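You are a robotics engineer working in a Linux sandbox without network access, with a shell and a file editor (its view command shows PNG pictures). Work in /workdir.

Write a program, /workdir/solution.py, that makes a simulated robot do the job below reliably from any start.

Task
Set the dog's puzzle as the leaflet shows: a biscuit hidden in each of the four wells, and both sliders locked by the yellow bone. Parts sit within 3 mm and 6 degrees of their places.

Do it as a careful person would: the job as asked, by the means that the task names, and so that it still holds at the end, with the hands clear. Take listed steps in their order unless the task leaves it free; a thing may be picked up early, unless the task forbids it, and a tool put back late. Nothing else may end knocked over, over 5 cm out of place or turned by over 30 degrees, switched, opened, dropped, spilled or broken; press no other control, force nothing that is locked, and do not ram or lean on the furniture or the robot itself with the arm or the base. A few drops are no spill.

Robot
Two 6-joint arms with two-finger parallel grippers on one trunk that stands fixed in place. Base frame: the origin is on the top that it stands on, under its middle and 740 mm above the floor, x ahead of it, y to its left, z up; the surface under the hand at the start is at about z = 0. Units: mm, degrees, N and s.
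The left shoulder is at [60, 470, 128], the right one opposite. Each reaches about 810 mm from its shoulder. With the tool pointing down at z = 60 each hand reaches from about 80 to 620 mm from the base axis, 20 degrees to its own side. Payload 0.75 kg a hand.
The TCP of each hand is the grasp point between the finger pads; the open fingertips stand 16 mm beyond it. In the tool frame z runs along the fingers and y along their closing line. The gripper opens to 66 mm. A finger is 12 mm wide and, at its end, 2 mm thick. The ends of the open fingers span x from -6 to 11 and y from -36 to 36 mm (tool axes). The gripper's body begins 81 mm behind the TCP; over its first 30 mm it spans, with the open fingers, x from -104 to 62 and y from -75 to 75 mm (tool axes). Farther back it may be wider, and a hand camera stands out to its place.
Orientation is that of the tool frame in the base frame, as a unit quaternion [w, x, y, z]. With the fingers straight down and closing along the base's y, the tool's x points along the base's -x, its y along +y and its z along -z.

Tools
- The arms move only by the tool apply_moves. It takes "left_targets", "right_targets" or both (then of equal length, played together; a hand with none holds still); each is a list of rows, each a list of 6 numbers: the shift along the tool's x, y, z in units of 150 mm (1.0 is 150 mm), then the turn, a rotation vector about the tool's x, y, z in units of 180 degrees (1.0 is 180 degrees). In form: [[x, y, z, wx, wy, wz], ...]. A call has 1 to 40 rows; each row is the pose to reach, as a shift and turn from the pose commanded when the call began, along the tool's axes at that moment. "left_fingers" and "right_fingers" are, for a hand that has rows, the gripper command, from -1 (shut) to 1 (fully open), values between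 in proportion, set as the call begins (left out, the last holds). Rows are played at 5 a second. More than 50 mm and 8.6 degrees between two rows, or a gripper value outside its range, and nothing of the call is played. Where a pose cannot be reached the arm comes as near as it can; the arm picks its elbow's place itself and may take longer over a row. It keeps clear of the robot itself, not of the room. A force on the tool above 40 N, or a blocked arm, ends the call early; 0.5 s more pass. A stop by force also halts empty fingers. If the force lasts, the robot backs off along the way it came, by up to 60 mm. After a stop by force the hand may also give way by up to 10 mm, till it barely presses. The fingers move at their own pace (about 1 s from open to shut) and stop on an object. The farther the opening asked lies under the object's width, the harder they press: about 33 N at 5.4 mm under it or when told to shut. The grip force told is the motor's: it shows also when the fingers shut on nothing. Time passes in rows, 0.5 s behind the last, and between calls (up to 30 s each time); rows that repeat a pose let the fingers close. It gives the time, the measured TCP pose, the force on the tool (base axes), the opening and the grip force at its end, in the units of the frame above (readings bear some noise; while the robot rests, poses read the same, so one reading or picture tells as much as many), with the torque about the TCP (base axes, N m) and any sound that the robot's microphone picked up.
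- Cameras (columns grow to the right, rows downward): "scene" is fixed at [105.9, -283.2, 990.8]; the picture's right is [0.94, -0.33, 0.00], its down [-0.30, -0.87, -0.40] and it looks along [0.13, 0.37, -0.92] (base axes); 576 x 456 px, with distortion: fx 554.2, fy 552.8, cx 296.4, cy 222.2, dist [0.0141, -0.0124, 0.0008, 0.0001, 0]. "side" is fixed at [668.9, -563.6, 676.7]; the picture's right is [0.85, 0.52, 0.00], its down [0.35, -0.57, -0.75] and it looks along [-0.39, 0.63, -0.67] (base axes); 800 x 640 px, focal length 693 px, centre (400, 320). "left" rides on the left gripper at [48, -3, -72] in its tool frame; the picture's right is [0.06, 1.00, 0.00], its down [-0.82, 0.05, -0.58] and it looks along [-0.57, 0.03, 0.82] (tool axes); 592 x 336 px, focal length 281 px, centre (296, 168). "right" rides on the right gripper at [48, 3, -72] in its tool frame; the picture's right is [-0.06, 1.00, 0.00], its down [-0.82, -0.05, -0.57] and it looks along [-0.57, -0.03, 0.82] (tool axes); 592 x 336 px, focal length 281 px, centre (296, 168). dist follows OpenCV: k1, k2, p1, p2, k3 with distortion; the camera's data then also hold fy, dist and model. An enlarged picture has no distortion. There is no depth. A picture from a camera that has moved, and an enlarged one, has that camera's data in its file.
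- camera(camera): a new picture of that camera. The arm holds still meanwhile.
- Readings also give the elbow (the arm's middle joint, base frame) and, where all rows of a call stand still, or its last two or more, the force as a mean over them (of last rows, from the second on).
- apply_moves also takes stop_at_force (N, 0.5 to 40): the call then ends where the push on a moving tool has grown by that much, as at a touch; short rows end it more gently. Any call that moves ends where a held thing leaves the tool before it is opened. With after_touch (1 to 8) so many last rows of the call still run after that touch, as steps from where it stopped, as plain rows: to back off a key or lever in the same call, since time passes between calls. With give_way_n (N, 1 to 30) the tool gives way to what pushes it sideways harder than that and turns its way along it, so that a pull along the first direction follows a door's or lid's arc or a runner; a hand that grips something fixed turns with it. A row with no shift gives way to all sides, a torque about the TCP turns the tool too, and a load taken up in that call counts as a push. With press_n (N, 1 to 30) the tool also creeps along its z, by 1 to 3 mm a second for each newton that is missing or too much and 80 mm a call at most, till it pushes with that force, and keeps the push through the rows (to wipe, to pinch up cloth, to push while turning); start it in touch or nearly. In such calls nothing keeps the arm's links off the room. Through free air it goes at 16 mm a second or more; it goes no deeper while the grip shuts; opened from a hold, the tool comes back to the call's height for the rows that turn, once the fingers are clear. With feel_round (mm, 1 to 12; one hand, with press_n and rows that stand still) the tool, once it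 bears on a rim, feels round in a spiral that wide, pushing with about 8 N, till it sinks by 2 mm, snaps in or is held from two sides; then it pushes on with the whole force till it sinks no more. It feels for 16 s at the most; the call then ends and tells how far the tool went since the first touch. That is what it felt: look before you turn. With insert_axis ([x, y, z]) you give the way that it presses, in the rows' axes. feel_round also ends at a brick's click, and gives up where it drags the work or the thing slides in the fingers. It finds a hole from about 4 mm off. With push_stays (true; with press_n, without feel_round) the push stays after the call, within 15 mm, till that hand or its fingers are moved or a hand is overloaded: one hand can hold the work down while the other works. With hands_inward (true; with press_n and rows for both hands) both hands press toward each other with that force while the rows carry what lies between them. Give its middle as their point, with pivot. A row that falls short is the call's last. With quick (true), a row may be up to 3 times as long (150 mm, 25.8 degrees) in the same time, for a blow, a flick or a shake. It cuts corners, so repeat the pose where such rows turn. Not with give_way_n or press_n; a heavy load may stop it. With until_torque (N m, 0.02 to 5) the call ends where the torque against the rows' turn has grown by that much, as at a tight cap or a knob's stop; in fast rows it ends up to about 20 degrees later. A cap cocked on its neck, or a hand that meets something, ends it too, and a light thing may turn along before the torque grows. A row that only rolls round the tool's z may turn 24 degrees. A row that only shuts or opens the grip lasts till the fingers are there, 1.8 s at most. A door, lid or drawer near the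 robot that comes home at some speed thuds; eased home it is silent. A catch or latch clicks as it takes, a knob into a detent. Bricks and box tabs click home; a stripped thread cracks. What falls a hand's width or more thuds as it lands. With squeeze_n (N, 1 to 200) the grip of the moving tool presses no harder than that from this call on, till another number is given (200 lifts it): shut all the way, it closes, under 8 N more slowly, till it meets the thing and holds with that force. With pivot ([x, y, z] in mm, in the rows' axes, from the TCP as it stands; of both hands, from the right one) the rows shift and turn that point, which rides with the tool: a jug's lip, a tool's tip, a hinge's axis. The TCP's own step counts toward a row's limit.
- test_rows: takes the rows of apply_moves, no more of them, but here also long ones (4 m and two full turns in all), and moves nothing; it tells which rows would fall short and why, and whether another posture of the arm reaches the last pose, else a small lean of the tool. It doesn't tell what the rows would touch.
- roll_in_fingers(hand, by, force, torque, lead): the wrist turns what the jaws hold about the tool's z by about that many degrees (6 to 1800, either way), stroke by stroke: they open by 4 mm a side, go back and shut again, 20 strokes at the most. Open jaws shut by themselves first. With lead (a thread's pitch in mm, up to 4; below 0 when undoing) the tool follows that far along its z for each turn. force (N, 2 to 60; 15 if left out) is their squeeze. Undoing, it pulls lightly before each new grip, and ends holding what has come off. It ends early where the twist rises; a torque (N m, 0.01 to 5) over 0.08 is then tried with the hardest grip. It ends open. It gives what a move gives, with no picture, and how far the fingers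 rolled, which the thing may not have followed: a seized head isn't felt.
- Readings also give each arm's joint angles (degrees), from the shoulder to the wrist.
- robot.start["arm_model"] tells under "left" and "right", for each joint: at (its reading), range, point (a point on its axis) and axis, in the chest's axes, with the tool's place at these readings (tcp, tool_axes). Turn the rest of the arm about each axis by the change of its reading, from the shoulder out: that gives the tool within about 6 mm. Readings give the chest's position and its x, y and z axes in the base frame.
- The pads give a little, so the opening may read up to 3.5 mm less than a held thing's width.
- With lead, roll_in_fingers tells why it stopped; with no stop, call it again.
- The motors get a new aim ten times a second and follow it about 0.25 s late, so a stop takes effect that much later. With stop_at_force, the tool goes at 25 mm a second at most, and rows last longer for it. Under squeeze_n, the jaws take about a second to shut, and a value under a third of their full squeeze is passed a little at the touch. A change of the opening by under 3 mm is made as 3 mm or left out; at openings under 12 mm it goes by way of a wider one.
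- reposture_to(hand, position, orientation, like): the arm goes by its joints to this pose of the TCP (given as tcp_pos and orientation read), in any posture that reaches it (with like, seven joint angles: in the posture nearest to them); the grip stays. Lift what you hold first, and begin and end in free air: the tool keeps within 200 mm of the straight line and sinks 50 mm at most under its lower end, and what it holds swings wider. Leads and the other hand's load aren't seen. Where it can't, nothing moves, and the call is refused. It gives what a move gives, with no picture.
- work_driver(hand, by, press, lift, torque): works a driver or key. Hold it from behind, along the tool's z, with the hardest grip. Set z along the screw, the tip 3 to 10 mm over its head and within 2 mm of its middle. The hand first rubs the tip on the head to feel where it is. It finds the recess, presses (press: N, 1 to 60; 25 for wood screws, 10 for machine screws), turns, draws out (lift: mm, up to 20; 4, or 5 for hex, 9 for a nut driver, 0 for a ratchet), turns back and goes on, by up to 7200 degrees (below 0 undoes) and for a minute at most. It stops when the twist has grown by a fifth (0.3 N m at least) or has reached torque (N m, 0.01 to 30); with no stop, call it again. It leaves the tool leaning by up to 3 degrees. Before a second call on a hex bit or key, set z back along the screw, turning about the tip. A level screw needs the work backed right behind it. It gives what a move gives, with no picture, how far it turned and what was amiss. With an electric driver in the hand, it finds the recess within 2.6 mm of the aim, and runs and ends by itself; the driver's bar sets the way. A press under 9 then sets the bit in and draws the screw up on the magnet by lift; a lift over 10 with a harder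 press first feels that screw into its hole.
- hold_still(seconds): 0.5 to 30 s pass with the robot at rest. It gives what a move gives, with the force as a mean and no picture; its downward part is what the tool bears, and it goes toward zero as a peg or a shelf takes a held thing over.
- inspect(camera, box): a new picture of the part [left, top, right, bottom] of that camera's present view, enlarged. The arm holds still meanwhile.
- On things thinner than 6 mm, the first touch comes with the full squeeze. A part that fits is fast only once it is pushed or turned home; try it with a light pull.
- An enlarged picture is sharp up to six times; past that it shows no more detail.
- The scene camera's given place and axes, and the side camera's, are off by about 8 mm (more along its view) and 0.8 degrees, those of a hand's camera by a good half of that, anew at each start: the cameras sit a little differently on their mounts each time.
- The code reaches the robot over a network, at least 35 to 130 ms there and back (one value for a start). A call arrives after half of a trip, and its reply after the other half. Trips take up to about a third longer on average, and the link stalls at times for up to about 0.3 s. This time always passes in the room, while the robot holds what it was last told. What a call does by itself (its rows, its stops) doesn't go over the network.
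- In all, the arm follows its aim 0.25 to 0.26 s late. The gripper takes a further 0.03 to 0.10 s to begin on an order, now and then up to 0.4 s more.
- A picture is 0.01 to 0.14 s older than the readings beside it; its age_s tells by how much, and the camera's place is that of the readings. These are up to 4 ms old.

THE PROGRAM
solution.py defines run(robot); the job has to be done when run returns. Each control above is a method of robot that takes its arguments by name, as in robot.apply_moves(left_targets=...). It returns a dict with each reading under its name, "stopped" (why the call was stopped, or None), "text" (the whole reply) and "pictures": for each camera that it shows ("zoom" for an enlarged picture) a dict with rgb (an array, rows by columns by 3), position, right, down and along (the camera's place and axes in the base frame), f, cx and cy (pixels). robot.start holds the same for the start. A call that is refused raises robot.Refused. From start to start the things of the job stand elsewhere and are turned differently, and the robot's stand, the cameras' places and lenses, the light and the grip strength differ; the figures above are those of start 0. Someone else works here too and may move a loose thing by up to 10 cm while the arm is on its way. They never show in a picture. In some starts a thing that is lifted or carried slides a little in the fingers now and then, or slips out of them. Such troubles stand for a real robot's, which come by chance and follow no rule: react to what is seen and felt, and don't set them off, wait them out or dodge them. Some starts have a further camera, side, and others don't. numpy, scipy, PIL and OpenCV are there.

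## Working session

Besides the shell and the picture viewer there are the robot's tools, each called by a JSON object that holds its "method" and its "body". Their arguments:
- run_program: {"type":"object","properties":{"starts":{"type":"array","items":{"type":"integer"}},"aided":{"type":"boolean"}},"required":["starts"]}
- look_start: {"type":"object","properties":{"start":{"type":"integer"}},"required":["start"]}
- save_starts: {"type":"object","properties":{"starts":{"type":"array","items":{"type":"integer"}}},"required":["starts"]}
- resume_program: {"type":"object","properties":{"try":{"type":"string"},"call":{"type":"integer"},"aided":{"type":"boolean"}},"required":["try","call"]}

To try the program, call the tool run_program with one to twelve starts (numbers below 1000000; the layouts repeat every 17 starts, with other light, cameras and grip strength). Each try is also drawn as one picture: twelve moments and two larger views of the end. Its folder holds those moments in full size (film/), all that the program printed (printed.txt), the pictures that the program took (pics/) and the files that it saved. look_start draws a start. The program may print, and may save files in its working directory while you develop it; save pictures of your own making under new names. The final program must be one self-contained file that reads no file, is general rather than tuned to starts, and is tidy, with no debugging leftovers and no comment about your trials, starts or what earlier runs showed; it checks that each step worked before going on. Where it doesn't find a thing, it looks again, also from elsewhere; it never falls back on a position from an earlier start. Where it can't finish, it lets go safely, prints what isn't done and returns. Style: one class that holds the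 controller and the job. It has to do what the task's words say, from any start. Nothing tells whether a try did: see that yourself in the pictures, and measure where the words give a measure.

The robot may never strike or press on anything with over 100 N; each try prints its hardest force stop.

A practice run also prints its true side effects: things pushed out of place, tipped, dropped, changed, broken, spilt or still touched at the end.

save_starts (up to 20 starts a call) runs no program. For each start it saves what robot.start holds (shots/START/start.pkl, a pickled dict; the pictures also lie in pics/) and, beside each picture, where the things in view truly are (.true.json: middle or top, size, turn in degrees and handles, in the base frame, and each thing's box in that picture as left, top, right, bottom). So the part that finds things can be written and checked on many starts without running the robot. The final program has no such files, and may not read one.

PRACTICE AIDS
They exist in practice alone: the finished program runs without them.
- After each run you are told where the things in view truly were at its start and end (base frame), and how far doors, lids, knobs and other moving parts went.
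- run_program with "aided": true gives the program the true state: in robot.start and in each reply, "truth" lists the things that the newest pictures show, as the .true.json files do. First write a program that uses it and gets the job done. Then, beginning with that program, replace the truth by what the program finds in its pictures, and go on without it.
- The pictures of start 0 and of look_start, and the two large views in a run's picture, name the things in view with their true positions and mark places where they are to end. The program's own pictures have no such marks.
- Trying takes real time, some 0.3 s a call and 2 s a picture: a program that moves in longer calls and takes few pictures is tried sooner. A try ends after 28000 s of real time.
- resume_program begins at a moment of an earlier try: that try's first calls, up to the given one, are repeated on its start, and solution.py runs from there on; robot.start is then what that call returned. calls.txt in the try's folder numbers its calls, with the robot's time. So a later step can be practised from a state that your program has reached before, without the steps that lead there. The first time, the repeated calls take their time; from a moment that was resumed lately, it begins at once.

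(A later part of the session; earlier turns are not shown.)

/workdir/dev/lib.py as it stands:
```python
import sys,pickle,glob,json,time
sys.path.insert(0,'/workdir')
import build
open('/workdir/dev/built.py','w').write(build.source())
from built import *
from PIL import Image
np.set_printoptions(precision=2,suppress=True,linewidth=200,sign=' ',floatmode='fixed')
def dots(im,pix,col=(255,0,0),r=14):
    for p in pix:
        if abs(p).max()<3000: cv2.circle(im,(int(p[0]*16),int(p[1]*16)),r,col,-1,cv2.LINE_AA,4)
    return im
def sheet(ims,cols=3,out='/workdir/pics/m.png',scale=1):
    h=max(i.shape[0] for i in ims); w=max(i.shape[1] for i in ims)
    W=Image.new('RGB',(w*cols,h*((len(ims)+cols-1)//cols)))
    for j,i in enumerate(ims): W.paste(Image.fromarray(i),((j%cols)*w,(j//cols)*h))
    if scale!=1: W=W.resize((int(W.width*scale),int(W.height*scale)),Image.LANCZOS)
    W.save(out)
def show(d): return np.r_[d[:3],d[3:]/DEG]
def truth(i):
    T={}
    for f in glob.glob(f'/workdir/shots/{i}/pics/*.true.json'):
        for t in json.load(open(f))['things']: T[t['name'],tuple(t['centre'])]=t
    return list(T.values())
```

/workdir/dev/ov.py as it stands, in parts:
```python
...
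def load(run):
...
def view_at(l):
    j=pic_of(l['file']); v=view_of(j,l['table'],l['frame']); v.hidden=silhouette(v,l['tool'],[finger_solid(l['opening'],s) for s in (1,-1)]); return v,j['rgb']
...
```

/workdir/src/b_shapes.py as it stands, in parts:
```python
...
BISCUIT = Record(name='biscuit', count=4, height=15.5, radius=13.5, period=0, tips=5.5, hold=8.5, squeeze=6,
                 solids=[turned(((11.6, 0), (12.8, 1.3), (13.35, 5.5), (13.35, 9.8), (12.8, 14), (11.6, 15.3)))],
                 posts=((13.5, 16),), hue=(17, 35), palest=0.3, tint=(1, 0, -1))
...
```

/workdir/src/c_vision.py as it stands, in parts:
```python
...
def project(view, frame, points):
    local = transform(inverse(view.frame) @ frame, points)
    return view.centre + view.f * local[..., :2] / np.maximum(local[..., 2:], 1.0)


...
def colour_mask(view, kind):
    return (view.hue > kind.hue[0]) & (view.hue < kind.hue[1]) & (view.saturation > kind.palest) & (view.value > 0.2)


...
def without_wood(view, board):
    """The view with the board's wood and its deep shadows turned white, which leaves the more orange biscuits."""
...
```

{"method": "run_program", "body": {"starts": [1,2,6,7,8,9,10,11,12,13,14,15], "aided": true}}

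```text
start 1: the program ran to its end; ended at 601 s after 469 calls; force stops 0; side effects: none; picture: runs/027_start1/film.png
truly, at the start (base frame, mm): dog puzzle board middle [352.0, 49.0, 21.0], turned 12.0 degrees; dog biscuit middle [307.0, -190.0, 8.0], turned 6.0 degrees; dog biscuit middle [252.0, -252.0, 8.0], turned -2.0 degrees; dog biscuit middle [-2.0, -146.0, 8.0], turned 12.0 degrees; dog biscuit middle [4.0, -205.0, 8.0], turned 139.0 degrees; blue slider middle [108.0, -156.0, 18.0], turned 151.0 degrees; blue slider middle [82.0, 304.0, 18.0], turned 2.0 degrees; yellow bone block middle [198.0, 274.0, 17.0], turned 86.0 degrees; red round cover middle [151.0, 90.0, 26.0], turned 155.0 degrees; green square cover middle [378.0, -196.0, 20.0], turned -8.0 degrees
truly, at the end (base frame, mm): dog puzzle board middle [350.0, 42.0, 21.0], turned 12.0 degrees; dog biscuit middle [291.0, 77.0, 17.0], turned 27.0 degrees; dog biscuit middle [413.0, 15.0, 17.0], turned 43.0 degrees; dog biscuit middle [392.0, 99.0, 17.0], turned -110.0 degrees; dog biscuit middle [302.0, -7.0, 17.0], turned 147.0 degrees; blue slider middle [413.0, 16.0, 47.0], turned -168.0 degrees; blue slider middle [303.0, -9.0, 47.0], turned -168.0 degrees; yellow bone block middle [356.0, 4.0, 46.0], turned 12.0 degrees; red round cover middle [289.0, 78.0, 55.0], turned -178.0 degrees; green square cover middle [390.0, 97.0, 49.0], turned 12.0 degrees
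Setback: the slider has slipped out
The puzzle is set.
 469  600.5 END cpu 26

start 2: the program ran to its end; ended at 742 s after 521 calls; force stops 0; side effects: none; picture: runs/027_start2/film.png
truly, at the start (base frame, mm): dog puzzle board middle [350.0, 9.0, 21.0], turned 170.0 degrees; dog biscuit middle [374.0, -197.0, 8.0], turned -108.0 degrees; dog biscuit middle [214.0, -271.0, 8.0], turned 128.0 degrees; dog biscuit middle [157.0, -223.0, 8.0], turned 46.0 degrees; dog biscuit middle [4.0, -251.0, 8.0], turned 93.0 degrees; blue slider middle [47.0, -135.0, 18.0], turned -99.0 degrees; blue slider middle [-5.0, 225.0, 18.0], turned -141.0 degrees; yellow bone block middle [352.0, 239.0, 17.0], turned -126.0 degrees; red round cover middle [135.0, -29.0, 26.0], turned 115.0 degrees; green square cover middle [219.0, -164.0, 20.0], turned 78.0 degrees
truly, at the end (base frame, mm): dog puzzle board middle [349.0, 12.0, 21.0], turned 170.0 degrees; dog biscuit middle [391.0, -42.0, 17.0], turned -82.0 degrees; dog biscuit middle [290.0, -24.0, 17.0], turned -95.0 degrees; dog biscuit middle [409.0, 40.0, 17.0], turned 35.0 degrees; dog biscuit middle [300.0, 62.0, 17.0], turned -144.0 degrees; blue slider middle [300.0, 60.0, 47.0], turned 170.0 degrees; blue slider middle [411.0, 42.0, 47.0], turned -10.0 degrees; yellow bone block middle [355.0, 51.0, 46.0], turned -10.0 degrees; red round cover middle [392.0, -43.0, 55.0], turned 46.0 degrees; green square cover middle [289.0, -25.0, 49.0], turned 80.0 degrees
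Setback: the biscuit is no longer where it was
Setback: the biscuit has slipped out
The puzzle is set.
 521  742.3 END cpu 29

start 6: the program ran to its end; ended at 598 s after 426 calls; force stops 0; side effects: none; picture: runs/027_start6/film.png
truly, at the start (base frame, mm): dog puzzle board middle [235.0, -42.0, 21.0], turned 28.0 degrees; dog biscuit middle [186.0, 129.0, 8.0], turned -64.0 degrees; dog biscuit middle [148.0, 283.0, 8.0], turned -57.0 degrees; dog biscuit middle [322.0, 209.0, 8.0], turned 60.0 degrees; dog biscuit middle [291.0, 309.0, 8.0], turned 67.0 degrees; blue slider middle [438.0, 224.0, 18.0], turned 110.0 degrees; blue slider middle [304.0, -372.0, 18.0], turned 136.0 degrees; yellow bone block middle [493.0, -245.0, 17.0], turned 25.0 degrees; red round cover middle [210.0, -317.0, 26.0], turned -109.0 degrees; green square cover middle [359.0, 300.0, 20.0], turned -30.0 degrees; leaflet middle [640.0, 60.0, 133.0], turned -96.0 degrees
truly, at the end (base frame, mm): dog puzzle board middle [234.0, -42.0, 21.0], turned 28.0 degrees; dog biscuit middle [204.0, -103.0, 17.0], turned -84.0 degrees; dog biscuit middle [259.0, 23.0, 17.0], turned 169.0 degrees; dog biscuit middle [168.0, -25.0, 17.0], turned 88.0 degrees; blue slider middle [302.0, -51.0, 47.0], turned 28.0 degrees; blue slider middle [203.0, -103.0, 47.0], turned -152.0 degrees; yellow bone block middle [254.0, -78.0, 46.0], turned 28.0 degrees; red round cover middle [167.0, -26.0, 55.0], turned 99.0 degrees; green square cover middle [259.0, 24.0, 49.0], turned 28.0 degrees
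Setback: the biscuit has slipped out
The puzzle is set.
 426  597.5 END cpu 24

start 7: the program ran to its end; ended at 639 s after 464 calls; force stops 0; side effects: none; picture: runs/027_start7/film.png
truly, at the start (base frame, mm): dog puzzle board middle [308.0, -64.0, 21.0], turned -180.0 degrees; dog biscuit middle [265.0, 106.0, 8.0], turned -91.0 degrees; dog biscuit middle [206.0, 140.0, 8.0], turned 158.0 degrees; dog biscuit middle [258.0, 166.0, 8.0], turned -132.0 degrees; dog biscuit middle [198.0, 251.0, 8.0], turned 165.0 degrees; blue slider middle [418.0, 126.0, 18.0], turned -173.0 degrees; blue slider middle [283.0, -294.0, 18.0], turned -17.0 degrees; yellow bone block middle [160.0, -241.0, 17.0], turned 74.0 degrees; red round cover middle [380.0, -206.0, 26.0], turned 110.0 degrees; green square cover middle [304.0, 319.0, 20.0], turned 172.0 degrees; leaflet middle [586.0, -112.0, 133.0], turned -97.0 degrees
truly, at the end (base frame, mm): dog puzzle board middle [305.0, -67.0, 21.0], turned 178.0 degrees; dog biscuit middle [355.0, -115.0, 17.0], turned -120.0 degrees; dog biscuit middle [251.0, -26.0, 17.0], turned -147.0 degrees; dog biscuit middle [361.0, -27.0, 17.0], turned -165.0 degrees; dog biscuit middle [252.0, -111.0, 17.0], turned -172.0 degrees; blue slider middle [250.0, -26.0, 47.0], turned 178.0 degrees; blue slider middle [362.0, -28.0, 47.0], turned -2.0 degrees; yellow bone block middle [305.0, -28.0, 46.0], turned -2.0 degrees; red round cover middle [356.0, -115.0, 55.0], turned 109.0 degrees; green square cover middle [251.0, -111.0, 49.0], turned 179.0 degrees
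Setback: the biscuit has slipped out
The puzzle is set.
 464  639.0 END cpu 25

start 8: the program ran to its end; ended at 599 s after 473 calls; force stops 0; side effects: none; picture: runs/027_start8/film.png
truly, at the start (base frame, mm): dog puzzle board middle [219.0, 12.0, 21.0], turned -11.0 degrees; dog biscuit middle [234.0, 201.0, 8.0], turned 77.0 degrees; dog biscuit middle [251.0, 265.0, 8.0], turned -53.0 degrees; dog biscuit middle [325.0, 179.0, 8.0], turned 2.0 degrees; dog biscuit middle [332.0, 294.0, 8.0], turned 102.0 degrees; blue slider middle [462.0, 129.0, 18.0], turned -60.0 degrees; blue slider middle [325.0, -422.0, 18.0], turned -52.0 degrees; yellow bone block middle [292.0, -294.0, 17.0], turned 104.0 degrees; red round cover middle [209.0, -146.0, 26.0], turned 95.0 degrees; green square cover middle [494.0, 214.0, 20.0], turned -106.0 degrees; leaflet middle [632.0, -152.0, 133.0], turned -104.0 degrees
truly, at the end (base frame, mm): dog puzzle board middle [217.0, 11.0, 21.0], turned -11.0 degrees; dog biscuit middle [157.0, -18.0, 17.0], turned 66.0 degrees; dog biscuit middle [277.0, 47.0, 17.0], turned -108.0 degrees; dog biscuit middle [265.0, -37.0, 17.0], turned -53.0 degrees; dog biscuit middle [175.0, 65.0, 17.0], turned -51.0 degrees; blue slider middle [265.0, -39.0, 47.0], turned -11.0 degrees; blue slider middle [155.0, -18.0, 47.0], turned -10.0 degrees; yellow bone block middle [209.0, -29.0, 46.0], turned 169.0 degrees; red round cover middle [176.0, 65.0, 55.0], turned 113.0 degrees; green square cover middle [277.0, 47.0, 49.0], turned -101.0 degrees
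Setback: the biscuit has slipped out
Setback: the slider needs another grip
The puzzle is set.
 473  598.9 END cpu 27

start 9: the program ran to its end; ended at 669 s after 521 calls; force stops 0; side effects: none; picture: runs/027_start9/film.png
truly, at the start (base frame, mm): dog puzzle board middle [368.0, -108.0, 21.0], turned -82.0 degrees; dog biscuit middle [175.0, -35.0, 8.0], turned 164.0 degrees; dog biscuit middle [244.0, 60.0, 8.0], turned 101.0 degrees; dog biscuit middle [443.0, 80.0, 8.0], turned -125.0 degrees; dog biscuit middle [336.0, 221.0, 8.0], turned -55.0 degrees; blue slider middle [377.0, 89.0, 18.0], turned 0.0 degrees; blue slider middle [347.0, -320.0, 18.0], turned 90.0 degrees; yellow bone block middle [458.0, -429.0, 17.0], turned -22.0 degrees; red round cover middle [160.0, -248.0, 26.0], turned -90.0 degrees; green square cover middle [357.0, 294.0, 20.0], turned -133.0 degrees; leaflet middle [640.0, -10.0, 133.0], turned -76.0 degrees
truly, at the end (base frame, mm): dog puzzle board middle [367.0, -110.0, 21.0], turned -81.0 degrees; dog biscuit middle [335.0, -171.0, 17.0], turned 135.0 degrees; dog biscuit middle [319.0, -63.0, 17.0], turned 31.0 degrees; dog biscuit middle [405.0, -51.0, 17.0], turned -127.0 degrees; dog biscuit middle [421.0, -154.0, 17.0], turned 162.0 degrees; blue slider middle [337.0, -171.0, 47.0], turned 99.0 degrees; blue slider middle [320.0, -61.0, 47.0], turned 99.0 degrees; yellow bone block middle [327.0, -115.0, 46.0], turned 98.0 degrees; red round cover middle [405.0, -53.0, 55.0], turned -98.0 degrees; green square cover middle [420.0, -155.0, 49.0], turned -81.0 degrees
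Setback: the biscuit has slipped out
The puzzle is set.
 521  669.2 END cpu 27

start 10: the program ran to its end; ended at 771 s after 532 calls; force stops 0; side effects: none; picture: runs/027_start10/film.png
truly, at the start (base frame, mm): dog puzzle board middle [217.0, -48.0, 21.0], turned -92.0 degrees; dog biscuit middle [-5.0, 223.0, 8.0], turned 141.0 degrees; dog biscuit middle [141.0, 304.0, 8.0], turned 40.0 degrees; dog biscuit middle [72.0, 88.0, 8.0], turned 164.0 degrees; dog biscuit middle [234.0, 221.0, 8.0], turned 138.0 degrees; blue slider middle [233.0, 134.0, 18.0], turned 179.0 degrees; blue slider middle [108.0, -309.0, 18.0], turned -42.0 degrees; yellow bone block middle [16.0, -172.0, 17.0], turned 152.0 degrees; red round cover middle [284.0, -230.0, 26.0], turned 115.0 degrees; green square cover middle [219.0, 340.0, 20.0], turned 50.0 degrees; leaflet middle [511.0, -137.0, 133.0], turned -86.0 degrees
truly, at the end (base frame, mm): dog puzzle board middle [215.0, -53.0, 21.0], turned -91.0 degrees; dog biscuit middle [262.0, -105.0, 17.0], turned -179.0 degrees; dog biscuit middle [175.0, -105.0, 17.0], turned -99.0 degrees; dog biscuit middle [262.0, -1.0, 17.0], turned 118.0 degrees; blue slider middle [175.0, -108.0, 47.0], turned -91.0 degrees; blue slider middle [177.0, 4.0, 47.0], turned -91.0 degrees; yellow bone block middle [174.0, -54.0, 46.0], turned 89.0 degrees; red round cover middle [261.0, -2.0, 55.0], turned 129.0 degrees; green square cover middle [260.0, -105.0, 49.0], turned 89.0 degrees
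Setback: the slider is no longer where it was
The puzzle is set.
 532  770.8 END cpu 26

start 11: the program ran to its end; ended at 650 s after 481 calls; force stops 0; side effects: none; picture: runs/027_start11/film.png
truly, at the start (base frame, mm): dog puzzle board middle [285.0, 14.0, 21.0], turned -120.0 degrees; dog biscuit middle [85.0, 170.0, 8.0], turned 136.0 degrees; dog biscuit middle [193.0, 369.0, 8.0], turned -57.0 degrees; dog biscuit middle [194.0, 233.0, 8.0], turned -75.0 degrees; dog biscuit middle [116.0, 240.0, 8.0], turned -156.0 degrees; blue slider middle [340.0, 221.0, 18.0], turned -79.0 degrees; blue slider middle [387.0, -339.0, 18.0], turned 51.0 degrees; yellow bone block middle [253.0, -234.0, 17.0], turned 140.0 degrees; red round cover middle [392.0, -176.0, 26.0], turned 95.0 degrees; green square cover middle [361.0, 305.0, 20.0], turned 160.0 degrees; leaflet middle [562.0, 11.0, 133.0], turned -87.0 degrees
truly, at the end (base frame, mm): dog puzzle board middle [274.0, 20.0, 21.0], turned -122.0 degrees; dog biscuit middle [341.0, 40.0, 17.0], turned 148.0 degrees; dog biscuit middle [268.0, 88.0, 17.0], turned -171.0 degrees; blue slider middle [270.0, 89.0, 47.0], turned 58.0 degrees; blue slider middle [210.0, -6.0, 47.0], turned 58.0 degrees; yellow bone block middle [240.0, 40.0, 46.0], turned -122.0 degrees; red round cover middle [340.0, 39.0, 55.0], turned 105.0 degrees; green square cover middle [285.0, -47.0, 49.0], turned 58.0 degrees
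Setback: the slider needs another grip
Setback: the slider has slipped out
Setback: neither hand can bring a slider to its place
Setback: the slider needs another grip
Setback: the fingers missed the slider
Setback: the slider needs another grip
The puzzle is set.
 481  649.9 END cpu 34

start 12: the program ran to its end; ended at 729 s after 503 calls; force stops 0; side effects: none; picture: runs/027_start12/film.png
truly, at the start (base frame, mm): dog puzzle board middle [295.0, 9.0, 21.0], turned -174.0 degrees; dog biscuit middle [180.0, 155.0, 8.0], turned -140.0 degrees; dog biscuit middle [254.0, 338.0, 8.0], turned -41.0 degrees; dog biscuit middle [251.0, 205.0, 8.0], turned -80.0 degrees; dog biscuit middle [289.0, 280.0, 8.0], turned 64.0 degrees; blue slider middle [505.0, 149.0, 18.0], turned -60.0 degrees; blue slider middle [253.0, -388.0, 18.0], turned -45.0 degrees; yellow bone block middle [286.0, -164.0, 17.0], turned 7.0 degrees; red round cover middle [485.0, -65.0, 26.0], turned 178.0 degrees; green square cover middle [416.0, 348.0, 20.0], turned -142.0 degrees; leaflet middle [673.0, -35.0, 133.0], turned -88.0 degrees
truly, at the end (base frame, mm): dog puzzle board middle [292.0, 10.0, 21.0], turned -172.0 degrees; dog biscuit middle [348.0, -28.0, 17.0], turned -119.0 degrees; dog biscuit middle [341.0, 57.0, 17.0], turned -81.0 degrees; dog biscuit middle [233.0, 42.0, 17.0], turned 157.0 degrees; dog biscuit middle [246.0, -42.0, 17.0], turned -39.0 degrees; blue slider middle [342.0, 56.0, 47.0], turned 8.0 degrees; blue slider middle [231.0, 42.0, 47.0], turned -173.0 degrees; yellow bone block middle [287.0, 49.0, 46.0], turned -172.0 degrees; red round cover middle [349.0, -30.0, 55.0], turned -176.0 degrees; green square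 cover middle [245.0, -42.0, 49.0], turned -172.0 degrees
Setback: the biscuit has slipped out
Setback: neither hand can bring a biscuit to its place
Setback: neither hand can bring a biscuit to its place
Setback: the slider is not where it was
The puzzle is set.
 503  729.2 END cpu 34

start 13: the program ran to its end; ended at 238 s after 141 calls; force stops 0; side effects: none; picture: runs/027_start13/film.png
truly, at the start (base frame, mm): dog puzzle board middle [331.0, -130.0, 21.0], turned -94.0 degrees; dog biscuit middle [212.0, 79.0, 8.0], turned -113.0 degrees; dog biscuit middle [144.0, 50.0, 8.0], turned 153.0 degrees; dog biscuit middle [166.0, -25.0, 8.0], turned 37.0 degrees; dog biscuit middle [250.0, 286.0, 8.0], turned -1.0 degrees; blue slider middle [498.0, 14.0, 18.0], turned 82.0 degrees; blue slider middle [367.0, -310.0, 18.0], turned -156.0 degrees; yellow bone block middle [250.0, -350.0, 17.0], turned 14.0 degrees; red round cover middle [501.0, -265.0, 26.0], turned -178.0 degrees; green square cover middle [365.0, 98.0, 20.0], turned 153.0 degrees; leaflet middle [658.0, -146.0, 133.0], turned -88.0 degrees
truly, at the end (base frame, mm): dog puzzle board middle [331.0, -130.0, 21.0], turned -94.0 degrees; dog biscuit middle [212.0, 79.0, 8.0], turned -113.0 degrees; dog biscuit middle [144.0, 50.0, 8.0], turned 153.0 degrees; dog biscuit middle [295.0, -72.0, 22.0], turned -5.0 degrees; dog biscuit middle [250.0, 286.0, 8.0], turned -1.0 degrees; blue slider middle [498.0, 14.0, 18.0], turned 82.0 degrees; blue slider middle [367.0, -310.0, 18.0], turned -156.0 degrees; yellow bone block middle [250.0, -350.0, 17.0], turned 14.0 degrees; red round cover middle [501.0, -265.0, 26.0], turned -178.0 degrees; green square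 cover middle [365.0, 98.0, 20.0], turned 153.0 degrees
Setback: the biscuit has slipped out
Setback: neither hand can bring a biscuit to its place
Setback: neither hand can bring a biscuit to its place
Setback: neither hand can bring a biscuit to its place
Setback: neither hand can bring a biscuit to its place
Setback: neither hand can bring a biscuit to its place
Setback: neither hand can bring a biscuit to its place
Setback: neither hand can bring a biscuit to its place
Setback: neither hand can bring a biscuit to its place
Setback: neither hand can bring a biscuit to its place
Not done: biscuit under the first slider, biscuit under the second slider, biscuit under the round cover, biscuit under the square cover, first slider, second slider, bone, round cover, square cover.
 141  238.0 END cpu 50

start 14: the program ran to its end; ended at 239 s after 133 calls; force stops 0; side effects: none; picture: runs/027_start14/film.png
truly, at the start (base frame, mm): dog puzzle board middle [198.0, -43.0, 21.0], turned -68.0 degrees; dog biscuit middle [391.0, -233.0, 8.0], turned 11.0 degrees; dog biscuit middle [299.0, -287.0, 8.0], turned -135.0 degrees; dog biscuit middle [233.0, -246.0, 8.0], turned -146.0 degrees; dog biscuit middle [181.0, -260.0, 8.0], turned 92.0 degrees; blue slider middle [16.0, -127.0, 18.0], turned -115.0 degrees; blue slider middle [145.0, 278.0, 18.0], turned 90.0 degrees; yellow bone block middle [276.0, 218.0, 17.0], turned 164.0 degrees; red round cover middle [21.0, 234.0, 26.0], turned -73.0 degrees; green square cover middle [111.0, -249.0, 20.0], turned -113.0 degrees
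truly, at the end (base frame, mm): dog puzzle board middle [198.0, -43.0, 21.0], turned -68.0 degrees; dog biscuit middle [391.0, -233.0, 8.0], turned 11.0 degrees; dog biscuit middle [299.0, -287.0, 8.0], turned -135.0 degrees; dog biscuit middle [181.0, -107.0, 24.0], turned -6.0 degrees; dog biscuit middle [181.0, -260.0, 8.0], turned 92.0 degrees; blue slider middle [16.0, -127.0, 18.0], turned -115.0 degrees; blue slider middle [145.0, 278.0, 18.0], turned 90.0 degrees; yellow bone block middle [276.0, 218.0, 17.0], turned 164.0 degrees; red round cover middle [21.0, 234.0, 26.0], turned -73.0 degrees; green square cover middle [111.0, -249.0, 20.0], turned -113.0 degrees
Setback: the biscuit has slipped out
Setback: neither hand can bring a biscuit to its place
Setback: neither hand can bring a biscuit to its place
Setback: neither hand can bring a biscuit to its place
Setback: neither hand can bring a biscuit to its place
Setback: neither hand can bring a biscuit to its place
Setback: neither hand can bring a biscuit to its place
Setback: neither hand can bring a biscuit to its place
Setback: neither hand can bring a biscuit to its place
Setback: neither hand can bring a biscuit to its place
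Not done: biscuit under the first slider, biscuit under the second slider, biscuit under the round cover, biscuit under the square cover, first slider, second slider, bone, round cover, square cover.
 133  239.2 END cpu 51

start 15: the program ran to its end; ended at 315 s after 195 calls; force stops 0; side effects: none; picture: runs/027_start15/film.png
truly, at the start (base frame, mm): dog puzzle board middle [246.0, 54.0, 21.0], turned -36.0 degrees; dog biscuit middle [222.0, -210.0, 8.0], turned -140.0 degrees; dog biscuit middle [162.0, -281.0, 8.0], turned 70.0 degrees; dog biscuit middle [191.0, -144.0, 8.0], turned 51.0 degrees; dog biscuit middle [58.0, -171.0, 8.0], turned 90.0 degrees; blue slider middle [-30.0, -194.0, 18.0], turned 163.0 degrees; blue slider middle [46.0, 226.0, 18.0], turned 39.0 degrees; yellow bone block middle [261.0, 304.0, 17.0], turned -119.0 degrees; red round cover middle [151.0, 267.0, 26.0], turned 142.0 degrees; green square cover middle [358.0, -135.0, 20.0], turned -100.0 degrees
truly, at the end (base frame, mm): dog puzzle board middle [246.0, 54.0, 21.0], turned -36.0 degrees; dog biscuit middle [222.0, -210.0, 8.0], turned -140.0 degrees; dog biscuit middle [162.0, -281.0, 8.0], turned 70.0 degrees; dog biscuit middle [267.0, -9.0, 22.0], turned 75.0 degrees; dog biscuit middle [267.0, -17.0, 41.0], turned -34.0 degrees; blue slider middle [-30.0, -194.0, 18.0], turned 163.0 degrees; blue slider middle [46.0, 226.0, 18.0], turned 39.0 degrees; yellow bone block middle [261.0, 304.0, 17.0], turned -119.0 degrees; red round cover middle [151.0, 267.0, 26.0], turned 142.0 degrees; green square cover middle [358.0, -135.0, 20.0], turned -100.0 degrees
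Setback: the biscuit has slipped out
Setback: the biscuit under the second slider does not lie in its place
Setback: neither hand can bring a biscuit to its place
Setback: neither hand can bring a biscuit to its place
Setback: neither hand can bring a biscuit to its place
Setback: neither hand can bring a biscuit to its place
Setback: neither hand can bring a biscuit to its place
Setback: neither hand can bring a biscuit to its place
Setback: neither hand can bring a biscuit to its place
Setback: neither hand can bring a biscuit to its place
Not done: biscuit under the first slider, biscuit under the second slider, biscuit under the round cover, biscuit under the square cover, first slider, second slider, bone, round cover, square cover.
 195  315.1 END cpu 56
```

```bash
cd /workdir/runs && for s in 13 14 15 12; do echo == $s; grep "NOTE\|PLAN\|SETBACK\|SURVEY" 027_start$s/trace.txt | grep -v "mount\|centre" | cut -c1-190 | head -11; done; grep INSPECT 027_start1[345]/trace.txt | grep "tilt [3-9]" | grep True | cut -c1-200
```

```text
== 13
  12   13.4 SURVEY board [330.0 -136.9 -94.8] leaflet [557.0 -165.0 -88.0 1.3] ['bi[168 -30]', 'bi[147 45]', 'bi[215 74]', 'bi[255 281]', 'sl[366 -319]', 'sl[500 5]', 'bo[248 -357]', 'ro[500
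  28   51.5 SURVEY board [330.6 -129.9 -94.8] leaflet [563.0 -153.0 -90.0 1.3] ['bi[169 -23]', 'bi[147 52]', 'bi[216 81]', 'bi[256 288]', 'sl[366 -312]', 'sl[501 12]', 'bo[248 -350]', 'ro[50
  28   51.5 PLAN biscuit right [169 -23] -> [-56 -40]  yaw 330 lean 0 cost 1.3
  47   86.2 NOTE DROP biscuit [-59.0 -38.7 92.4]
  50   88.6 SETBACK in check_grip : the biscuit has slipped out 
  55   97.0 SURVEY board [330.8 -129.9 -94.8] leaflet [563.0 -153.0 -90.0 1.3] ['bi[147 52]', 'bi[216 81]', 'bi[256 288]', 'sl[367 -312]', 'sl[501 13]', 'bo[249 -350]', 'ro[501 -268]', 'sq[3
  55   97.0 NOTE search biscuit
  60  106.5 NOTE stray biscuit ('[298.8 -62.6 20.8]', 'tilt 93 share 0.70 match 0.85 hug 1.00') true [9.3 -2.5 -6.7] tilt 90 yaw 0
  60  106.5 SETBACK in plan : neither hand can bring a biscuit to its place 
  64  112.6 SURVEY board [330.9 -130.0 -94.8] leaflet [563.0 -153.0 -90.0 1.3] ['bi[147 52]', 'bi[216 81]', 'bi[256 288]', 'sl[367 -312]', 'sl[501 13]', 'bo[249 -350]', 'ro[501 -268]', 'sq[3
  64  112.6 NOTE search biscuit
== 14
  12   13.8 SURVEY board [207.3 -19.4 -68.4] leaflet [-79.0 69.0 91.0 1.3] ['bi[189 -238]', 'bi[241 -224]', 'bi[307 -265]', 'bi[398 -212]', 'sl[25 -103]', 'sl[154 302]', 'bo[285 240]', 'ro[2
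  28   54.7 SURVEY board [207.0 -44.1 -69.2] leaflet [-76.0 48.0 91.0 1.3] ['bi[395 -240]', 'bi[303 -292]', 'bi[238 -250]', 'bi[185 -262]', 'sl[158 277]', 'bo[288 214]', 'ro[33 235]', 'sq[11
  28   54.7 PLAN biscuit right [238 -250] -> [56 -40]  yaw 165 lean 0 cost 1.3
  45   88.6 NOTE DROP biscuit [44.5 -37.5 91.5]
  48   91.2 SETBACK in check_grip : the biscuit has slipped out 
  53   97.0 SURVEY board [207.0 -44.1 -69.2] leaflet [-76.0 51.0 91.0 1.3] ['bi[395 -240]', 'bi[303 -292]', 'bi[185 -262]', 'sl[158 277]', 'bo[288 214]', 'ro[33 235]', 'sq[116 -250]', 'sl[23
  53   97.0 NOTE search biscuit
  58  105.5 NOTE stray biscuit ('[186.3 -104.6 26.4]', 'tilt 16 share 0.65 match 0.74 hug 0.81') true [4.3 0.4 -11.1] tilt 114 yaw 0
  58  105.5 SETBACK in plan : neither hand can bring a biscuit to its place 
  62  111.9 SURVEY board [207.0 -44.1 -69.2] leaflet [-76.0 48.0 90.0 1.3] ['bi[395 -240]', 'bi[303 -292]', 'bi[185 -262]', 'sl[158 277]', 'bo[288 214]', 'ro[33 235]', 'sq[116 -250]', 'sl[23
  62  111.9 NOTE search biscuit
== 15
  12   14.2 SURVEY board [254.4 50.1 -36.9] leaflet [-97.0 30.0 89.0 0.9] ['bi[62 -172]', 'bi[195 -148]', 'bi[225 -214]', 'bi[164 -284]', 'sl[58 227]', 'sl[-27 -193]', 'sq[364 -142]', 'bo[27
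  28   55.0 SURVEY board [238.4 55.1 -34.9] leaflet [-106.0 33.0 89.0 0.9] ['bi[53 -174]', 'bi[186 -145]', 'bi[219 -210]', 'bi[159 -282]', 'sl[-34 -198]', 'sq[354 -133]', 'sl[36 225]', 'bo[2
  28   55.0 PLAN biscuit right [186 -145] -> [56 -40]  yaw 75 lean 10 cost 2.0
  49   87.0 NOTE DROP biscuit [47.4 -34.7 72.0]
  52   89.2 SETBACK in check_grip : the biscuit has slipped out 
  57   95.9 SURVEY board [238.6 55.1 -34.9] leaflet [-106.0 33.0 89.0 0.9] ['bi[53 -174]', 'bi[219 -210]', 'bi[159 -282]', 'sl[-34 -198]', 'sq[354 -133]', 'sl[36 225]', 'bo[251 306]', 'ro[14
  57   95.9 NOTE search biscuit
  62  104.0 NOTE stray biscuit None true 
  65  107.9 NOTE stray biscuit None true 
  68  111.7 NOTE stray biscuit None true 
  71  115.7 NOTE stray biscuit None true 
== 12
  12   14.0 SURVEY board [293.3 -16.6 -174.2] leaflet [575.0 -69.0 -87.0 1.3] ['bi[289 254]', 'bi[251 179]', 'bi[254 312]', 'bi[180 129]', 'sl[504 122]', 'sl[253 -417]', 'bo[286 -190]', 'ro[
  28   56.8 SURVEY board [299.2 8.7 -174.1] leaflet [581.0 -45.0 -87.0 1.3] ['bi[259 337]', 'bi[294 280]', 'bi[256 204]', 'bi[186 155]', 'sl[510 148]', 'sl[259 -391]', 'ro[491 -68]', 'sq[421
  28   56.8 PLAN biscuit left [294 280] -> [56 -40]  yaw 345 lean 0 cost 1.3
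  45   84.0 NOTE DROP biscuit [-19.5 28.5 91.1]
  48   87.3 SETBACK in check_grip : the biscuit has slipped out 
  53   94.7 SURVEY board [299.3 8.6 -174.1] leaflet [581.0 -45.0 -87.0 1.3] ['bi[260 337]', 'bi[256 204]', 'bi[186 155]', 'sl[510 148]', 'sl[259 -391]', 'ro[491 -68]', 'sq[421 347]', 'bo[292
  53   94.7 NOTE search biscuit
  58  104.7 NOTE stray biscuit ('[329.2 -11.9 46.2]', 'tilt 92 share 0.74 match 0.91 hug 1.00') true [9.3 4.6 -9.2] tilt 0 yaw -0
  58  104.7 SETBACK in plan : neither hand can bring a biscuit to its place 
  62  111.0 SURVEY board [299.3 8.6 -174.1] leaflet [581.0 -45.0 -87.0 1.3] ['bi[260 337]', 'bi[256 204]', 'bi[186 155]', 'sl[510 148]', 'sl[259 -391]', 'ro[491 -68]', 'sq[421 347]', 'bo[292
  62  111.0 NOTE search biscuit
```

```bash
cd /workdir/runs && grep "NOTE\|PLAN\|SETBACK\|SURVEY\|INSPECT.*True" 027_start15/trace.txt | grep -v "mount\|centre" | cut -c1-190 | sed -n 12,32p; cd ../dev; cat t_str3.py | head -30; rm -f ../pics/m.png; python3 - <<'E'
from ov import *
ims=[]
for run,calls in (('027_start13',(60,)),('027_start14',(58,)),('027_start15',(62,65,68,71)),('027_start12',(58,))):
    L,m=load(run)
    for c in calls:
        v,raw=view_at(L[c]); B=L[c]['board']
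        w={'13':(-55.5,-40,29),'14':(55.5,-40,29),'15':(55.5,-40,29),'12':(-25,25,40)}[run[-2:]]
        x,y=project(v,B,np.array([w],float))[0].astype(int)
        pad=cv2.copyMakeBorder(raw,200,200,200,200,0); crop=pad[y+150:y+250,x+150:x+250]
        mask=cv2.copyMakeBorder((colour_mask(without_wood(v,B),BISCUIT)*255).astype(np.uint8),200,200,200,200,0)[y+150:y+250,x+150:x+250]
        ims.append(cv2.resize(np.vstack([crop,np.dstack([mask]*3)]),None,fx=2.1,fy=2.1,interpolation=cv2.INTER_CUBIC))
sheet(ims,7)
E
```

```text
  74  119.3 PLAN biscuit right [52 -173] -> [56 -40]  yaw 180 lean 10 cost 2.2
 120  186.1 SETBACK in inspect : the biscuit under the second slider does not lie in its place 
 124  191.7 SURVEY board [238.4 55.0 -34.9] leaflet [-106.0 33.0 89.0 0.9] ['bi[219 -210]', 'bi[159 -282]', 'sl[-34 -198]', 'sq[354 -133]', 'sl[36 225]', 'bo[251 306]', 'ro[142 268]', 'bi[58
 124  191.7 NOTE search biscuit
 129  199.6 NOTE stray biscuit ('[266.4 -17.4 26.0]', 'tilt 15 share 0.86 match 0.85 hug 0.86') true [-6.4 -1.0 6.3] tilt 27 yaw 0
 129  199.6 SETBACK in plan : neither hand can bring a biscuit to its place 
 133  206.2 SURVEY board [238.5 55.0 -34.9] leaflet [-94.0 21.0 89.0 0.9] ['bi[219 -210]', 'bi[159 -282]', 'sl[-34 -198]', 'sq[354 -133]', 'sl[36 225]', 'bo[251 306]', 'ro[142 268]', 'bi[587
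 133  206.2 NOTE search biscuit
 138  215.0 NOTE stray biscuit ('[266.6 -17.3 25.8]', 'tilt 15 share 0.88 match 0.84 hug 0.86') true [-6.6 -0.9 6.5] tilt 27 yaw 0
 138  215.0 SETBACK in plan : neither hand can bring a biscuit to its place 
 142  221.8 SURVEY board [238.4 55.1 -34.9] leaflet [-106.0 33.0 89.0 0.9] ['bi[219 -210]', 'bi[159 -282]', 'sl[-34 -198]', 'sq[354 -133]', 'sl[36 225]', 'bo[250 306]', 'ro[142 268]', 'bi[58
 142  221.8 NOTE search biscuit
 147  230.9 NOTE stray biscuit ('[265.3 -16.0 29.2]', 'tilt 15 share 0.78 match 0.83 hug 0.86') true [-4.4 -1.5 3.1] tilt 27 yaw 0
 147  230.9 SETBACK in plan : neither hand can bring a biscuit to its place 
 151  237.5 SURVEY board [238.4 55.1 -34.9] leaflet [-106.0 33.0 89.0 0.9] ['bi[219 -210]', 'bi[159 -282]', 'sl[-34 -198]', 'sq[354 -133]', 'sl[36 225]', 'bo[250 306]', 'ro[142 268]', 'bi[58
 151  237.5 NOTE search biscuit
 156  246.4 NOTE stray biscuit ('[266.6 -17.2 26.2]', 'tilt 15 share 0.82 match 0.84 hug 0.86') true [-6.5 -1.1 6.3] tilt 27 yaw 0
 156  246.4 SETBACK in plan : neither hand can bring a biscuit to its place 
 160  253.2 SURVEY board [238.4 55.0 -34.9] leaflet [-106.0 33.0 89.0 0.9] ['bi[219 -210]', 'bi[159 -282]', 'sl[-34 -198]', 'sq[354 -133]', 'sl[36 225]', 'bo[251 306]', 'ro[142 268]', 'bi[58
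 160  253.2 NOTE search biscuit
 165  262.3 NOTE stray biscuit ('[267.2 -20.0 23.4]', 'tilt 1 share 0.84 match 0.82 hug 0.88') true [-8.5 1.0 8.9] tilt 27 yaw 0
from ov import *
from multiprocessing import Pool
TRUE={0:None}
def one(a):
    s,c=a
    run=f'019_start{s}'; L,m=load(run); l=L[c]; v,im=view_at(l); b=l['board']
    for n,p in l['loose']:
        if n=='biscuit': v.hidden|=grown(silhouette(v,p,BISCUIT.solids),1)
    for n,p in l['placed']:
        if n=='biscuit': v.hidden|=grown(silhouette(v,b@p,BISCUIT.solids),1)
    t=time.time(); f=find_stray(v,BISCUIT,b)
    if f is None: return s,c,None
    at=inverse(b)@f.pose
    return s,c,at[:3,3],'tilt %.0f share %.2f match %.2f hug %.2f seen %.2f clear %.1f t %.1f'%(tilt(at)/DEG,f.share,f.match,f.hug,f.seen,clearance(BISCUIT,f.pose,b),time.time()-t)
if __name__=='__main__':
    jobs=[]
    for s in (0,1,3,4,5):
        L,m=load(f'019_start{s}')
        jobs+=[(s,c) for c in [int(l.split()[0]) for l in open(f'/workdir/runs/019_start{s}/trace.txt') if 'NOTE stray bis' in l][:16] if c in L]
    for r in Pool(2).map(one,jobs):
        if r[2] is not None: print(*r)
    print(len(jobs))
```

```bash
cd /workdir && ls && wc -l src/*.py && ls tries 2>/dev/null | tail -5; ls -d */ 
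```

```text
build.py
dev
mont.py
pics
runs
shots
show_starts.py
solution.py
src
src_v1
src_v2
src_v3
src_v4
src_v5
src_v6
src_v7
start0
  118 src/a_geometry.py
  155 src/b_shapes.py
  416 src/c_vision.py
  182 src/d_arm.py
  410 src/e_control.py
  502 src/f_job.py
 1783 total
dev/
pics/
runs/
shots/
src/
src_v1/
src_v2/
src_v3/
src_v4/
src_v5/
src_v6/
src_v7/
start0/
```

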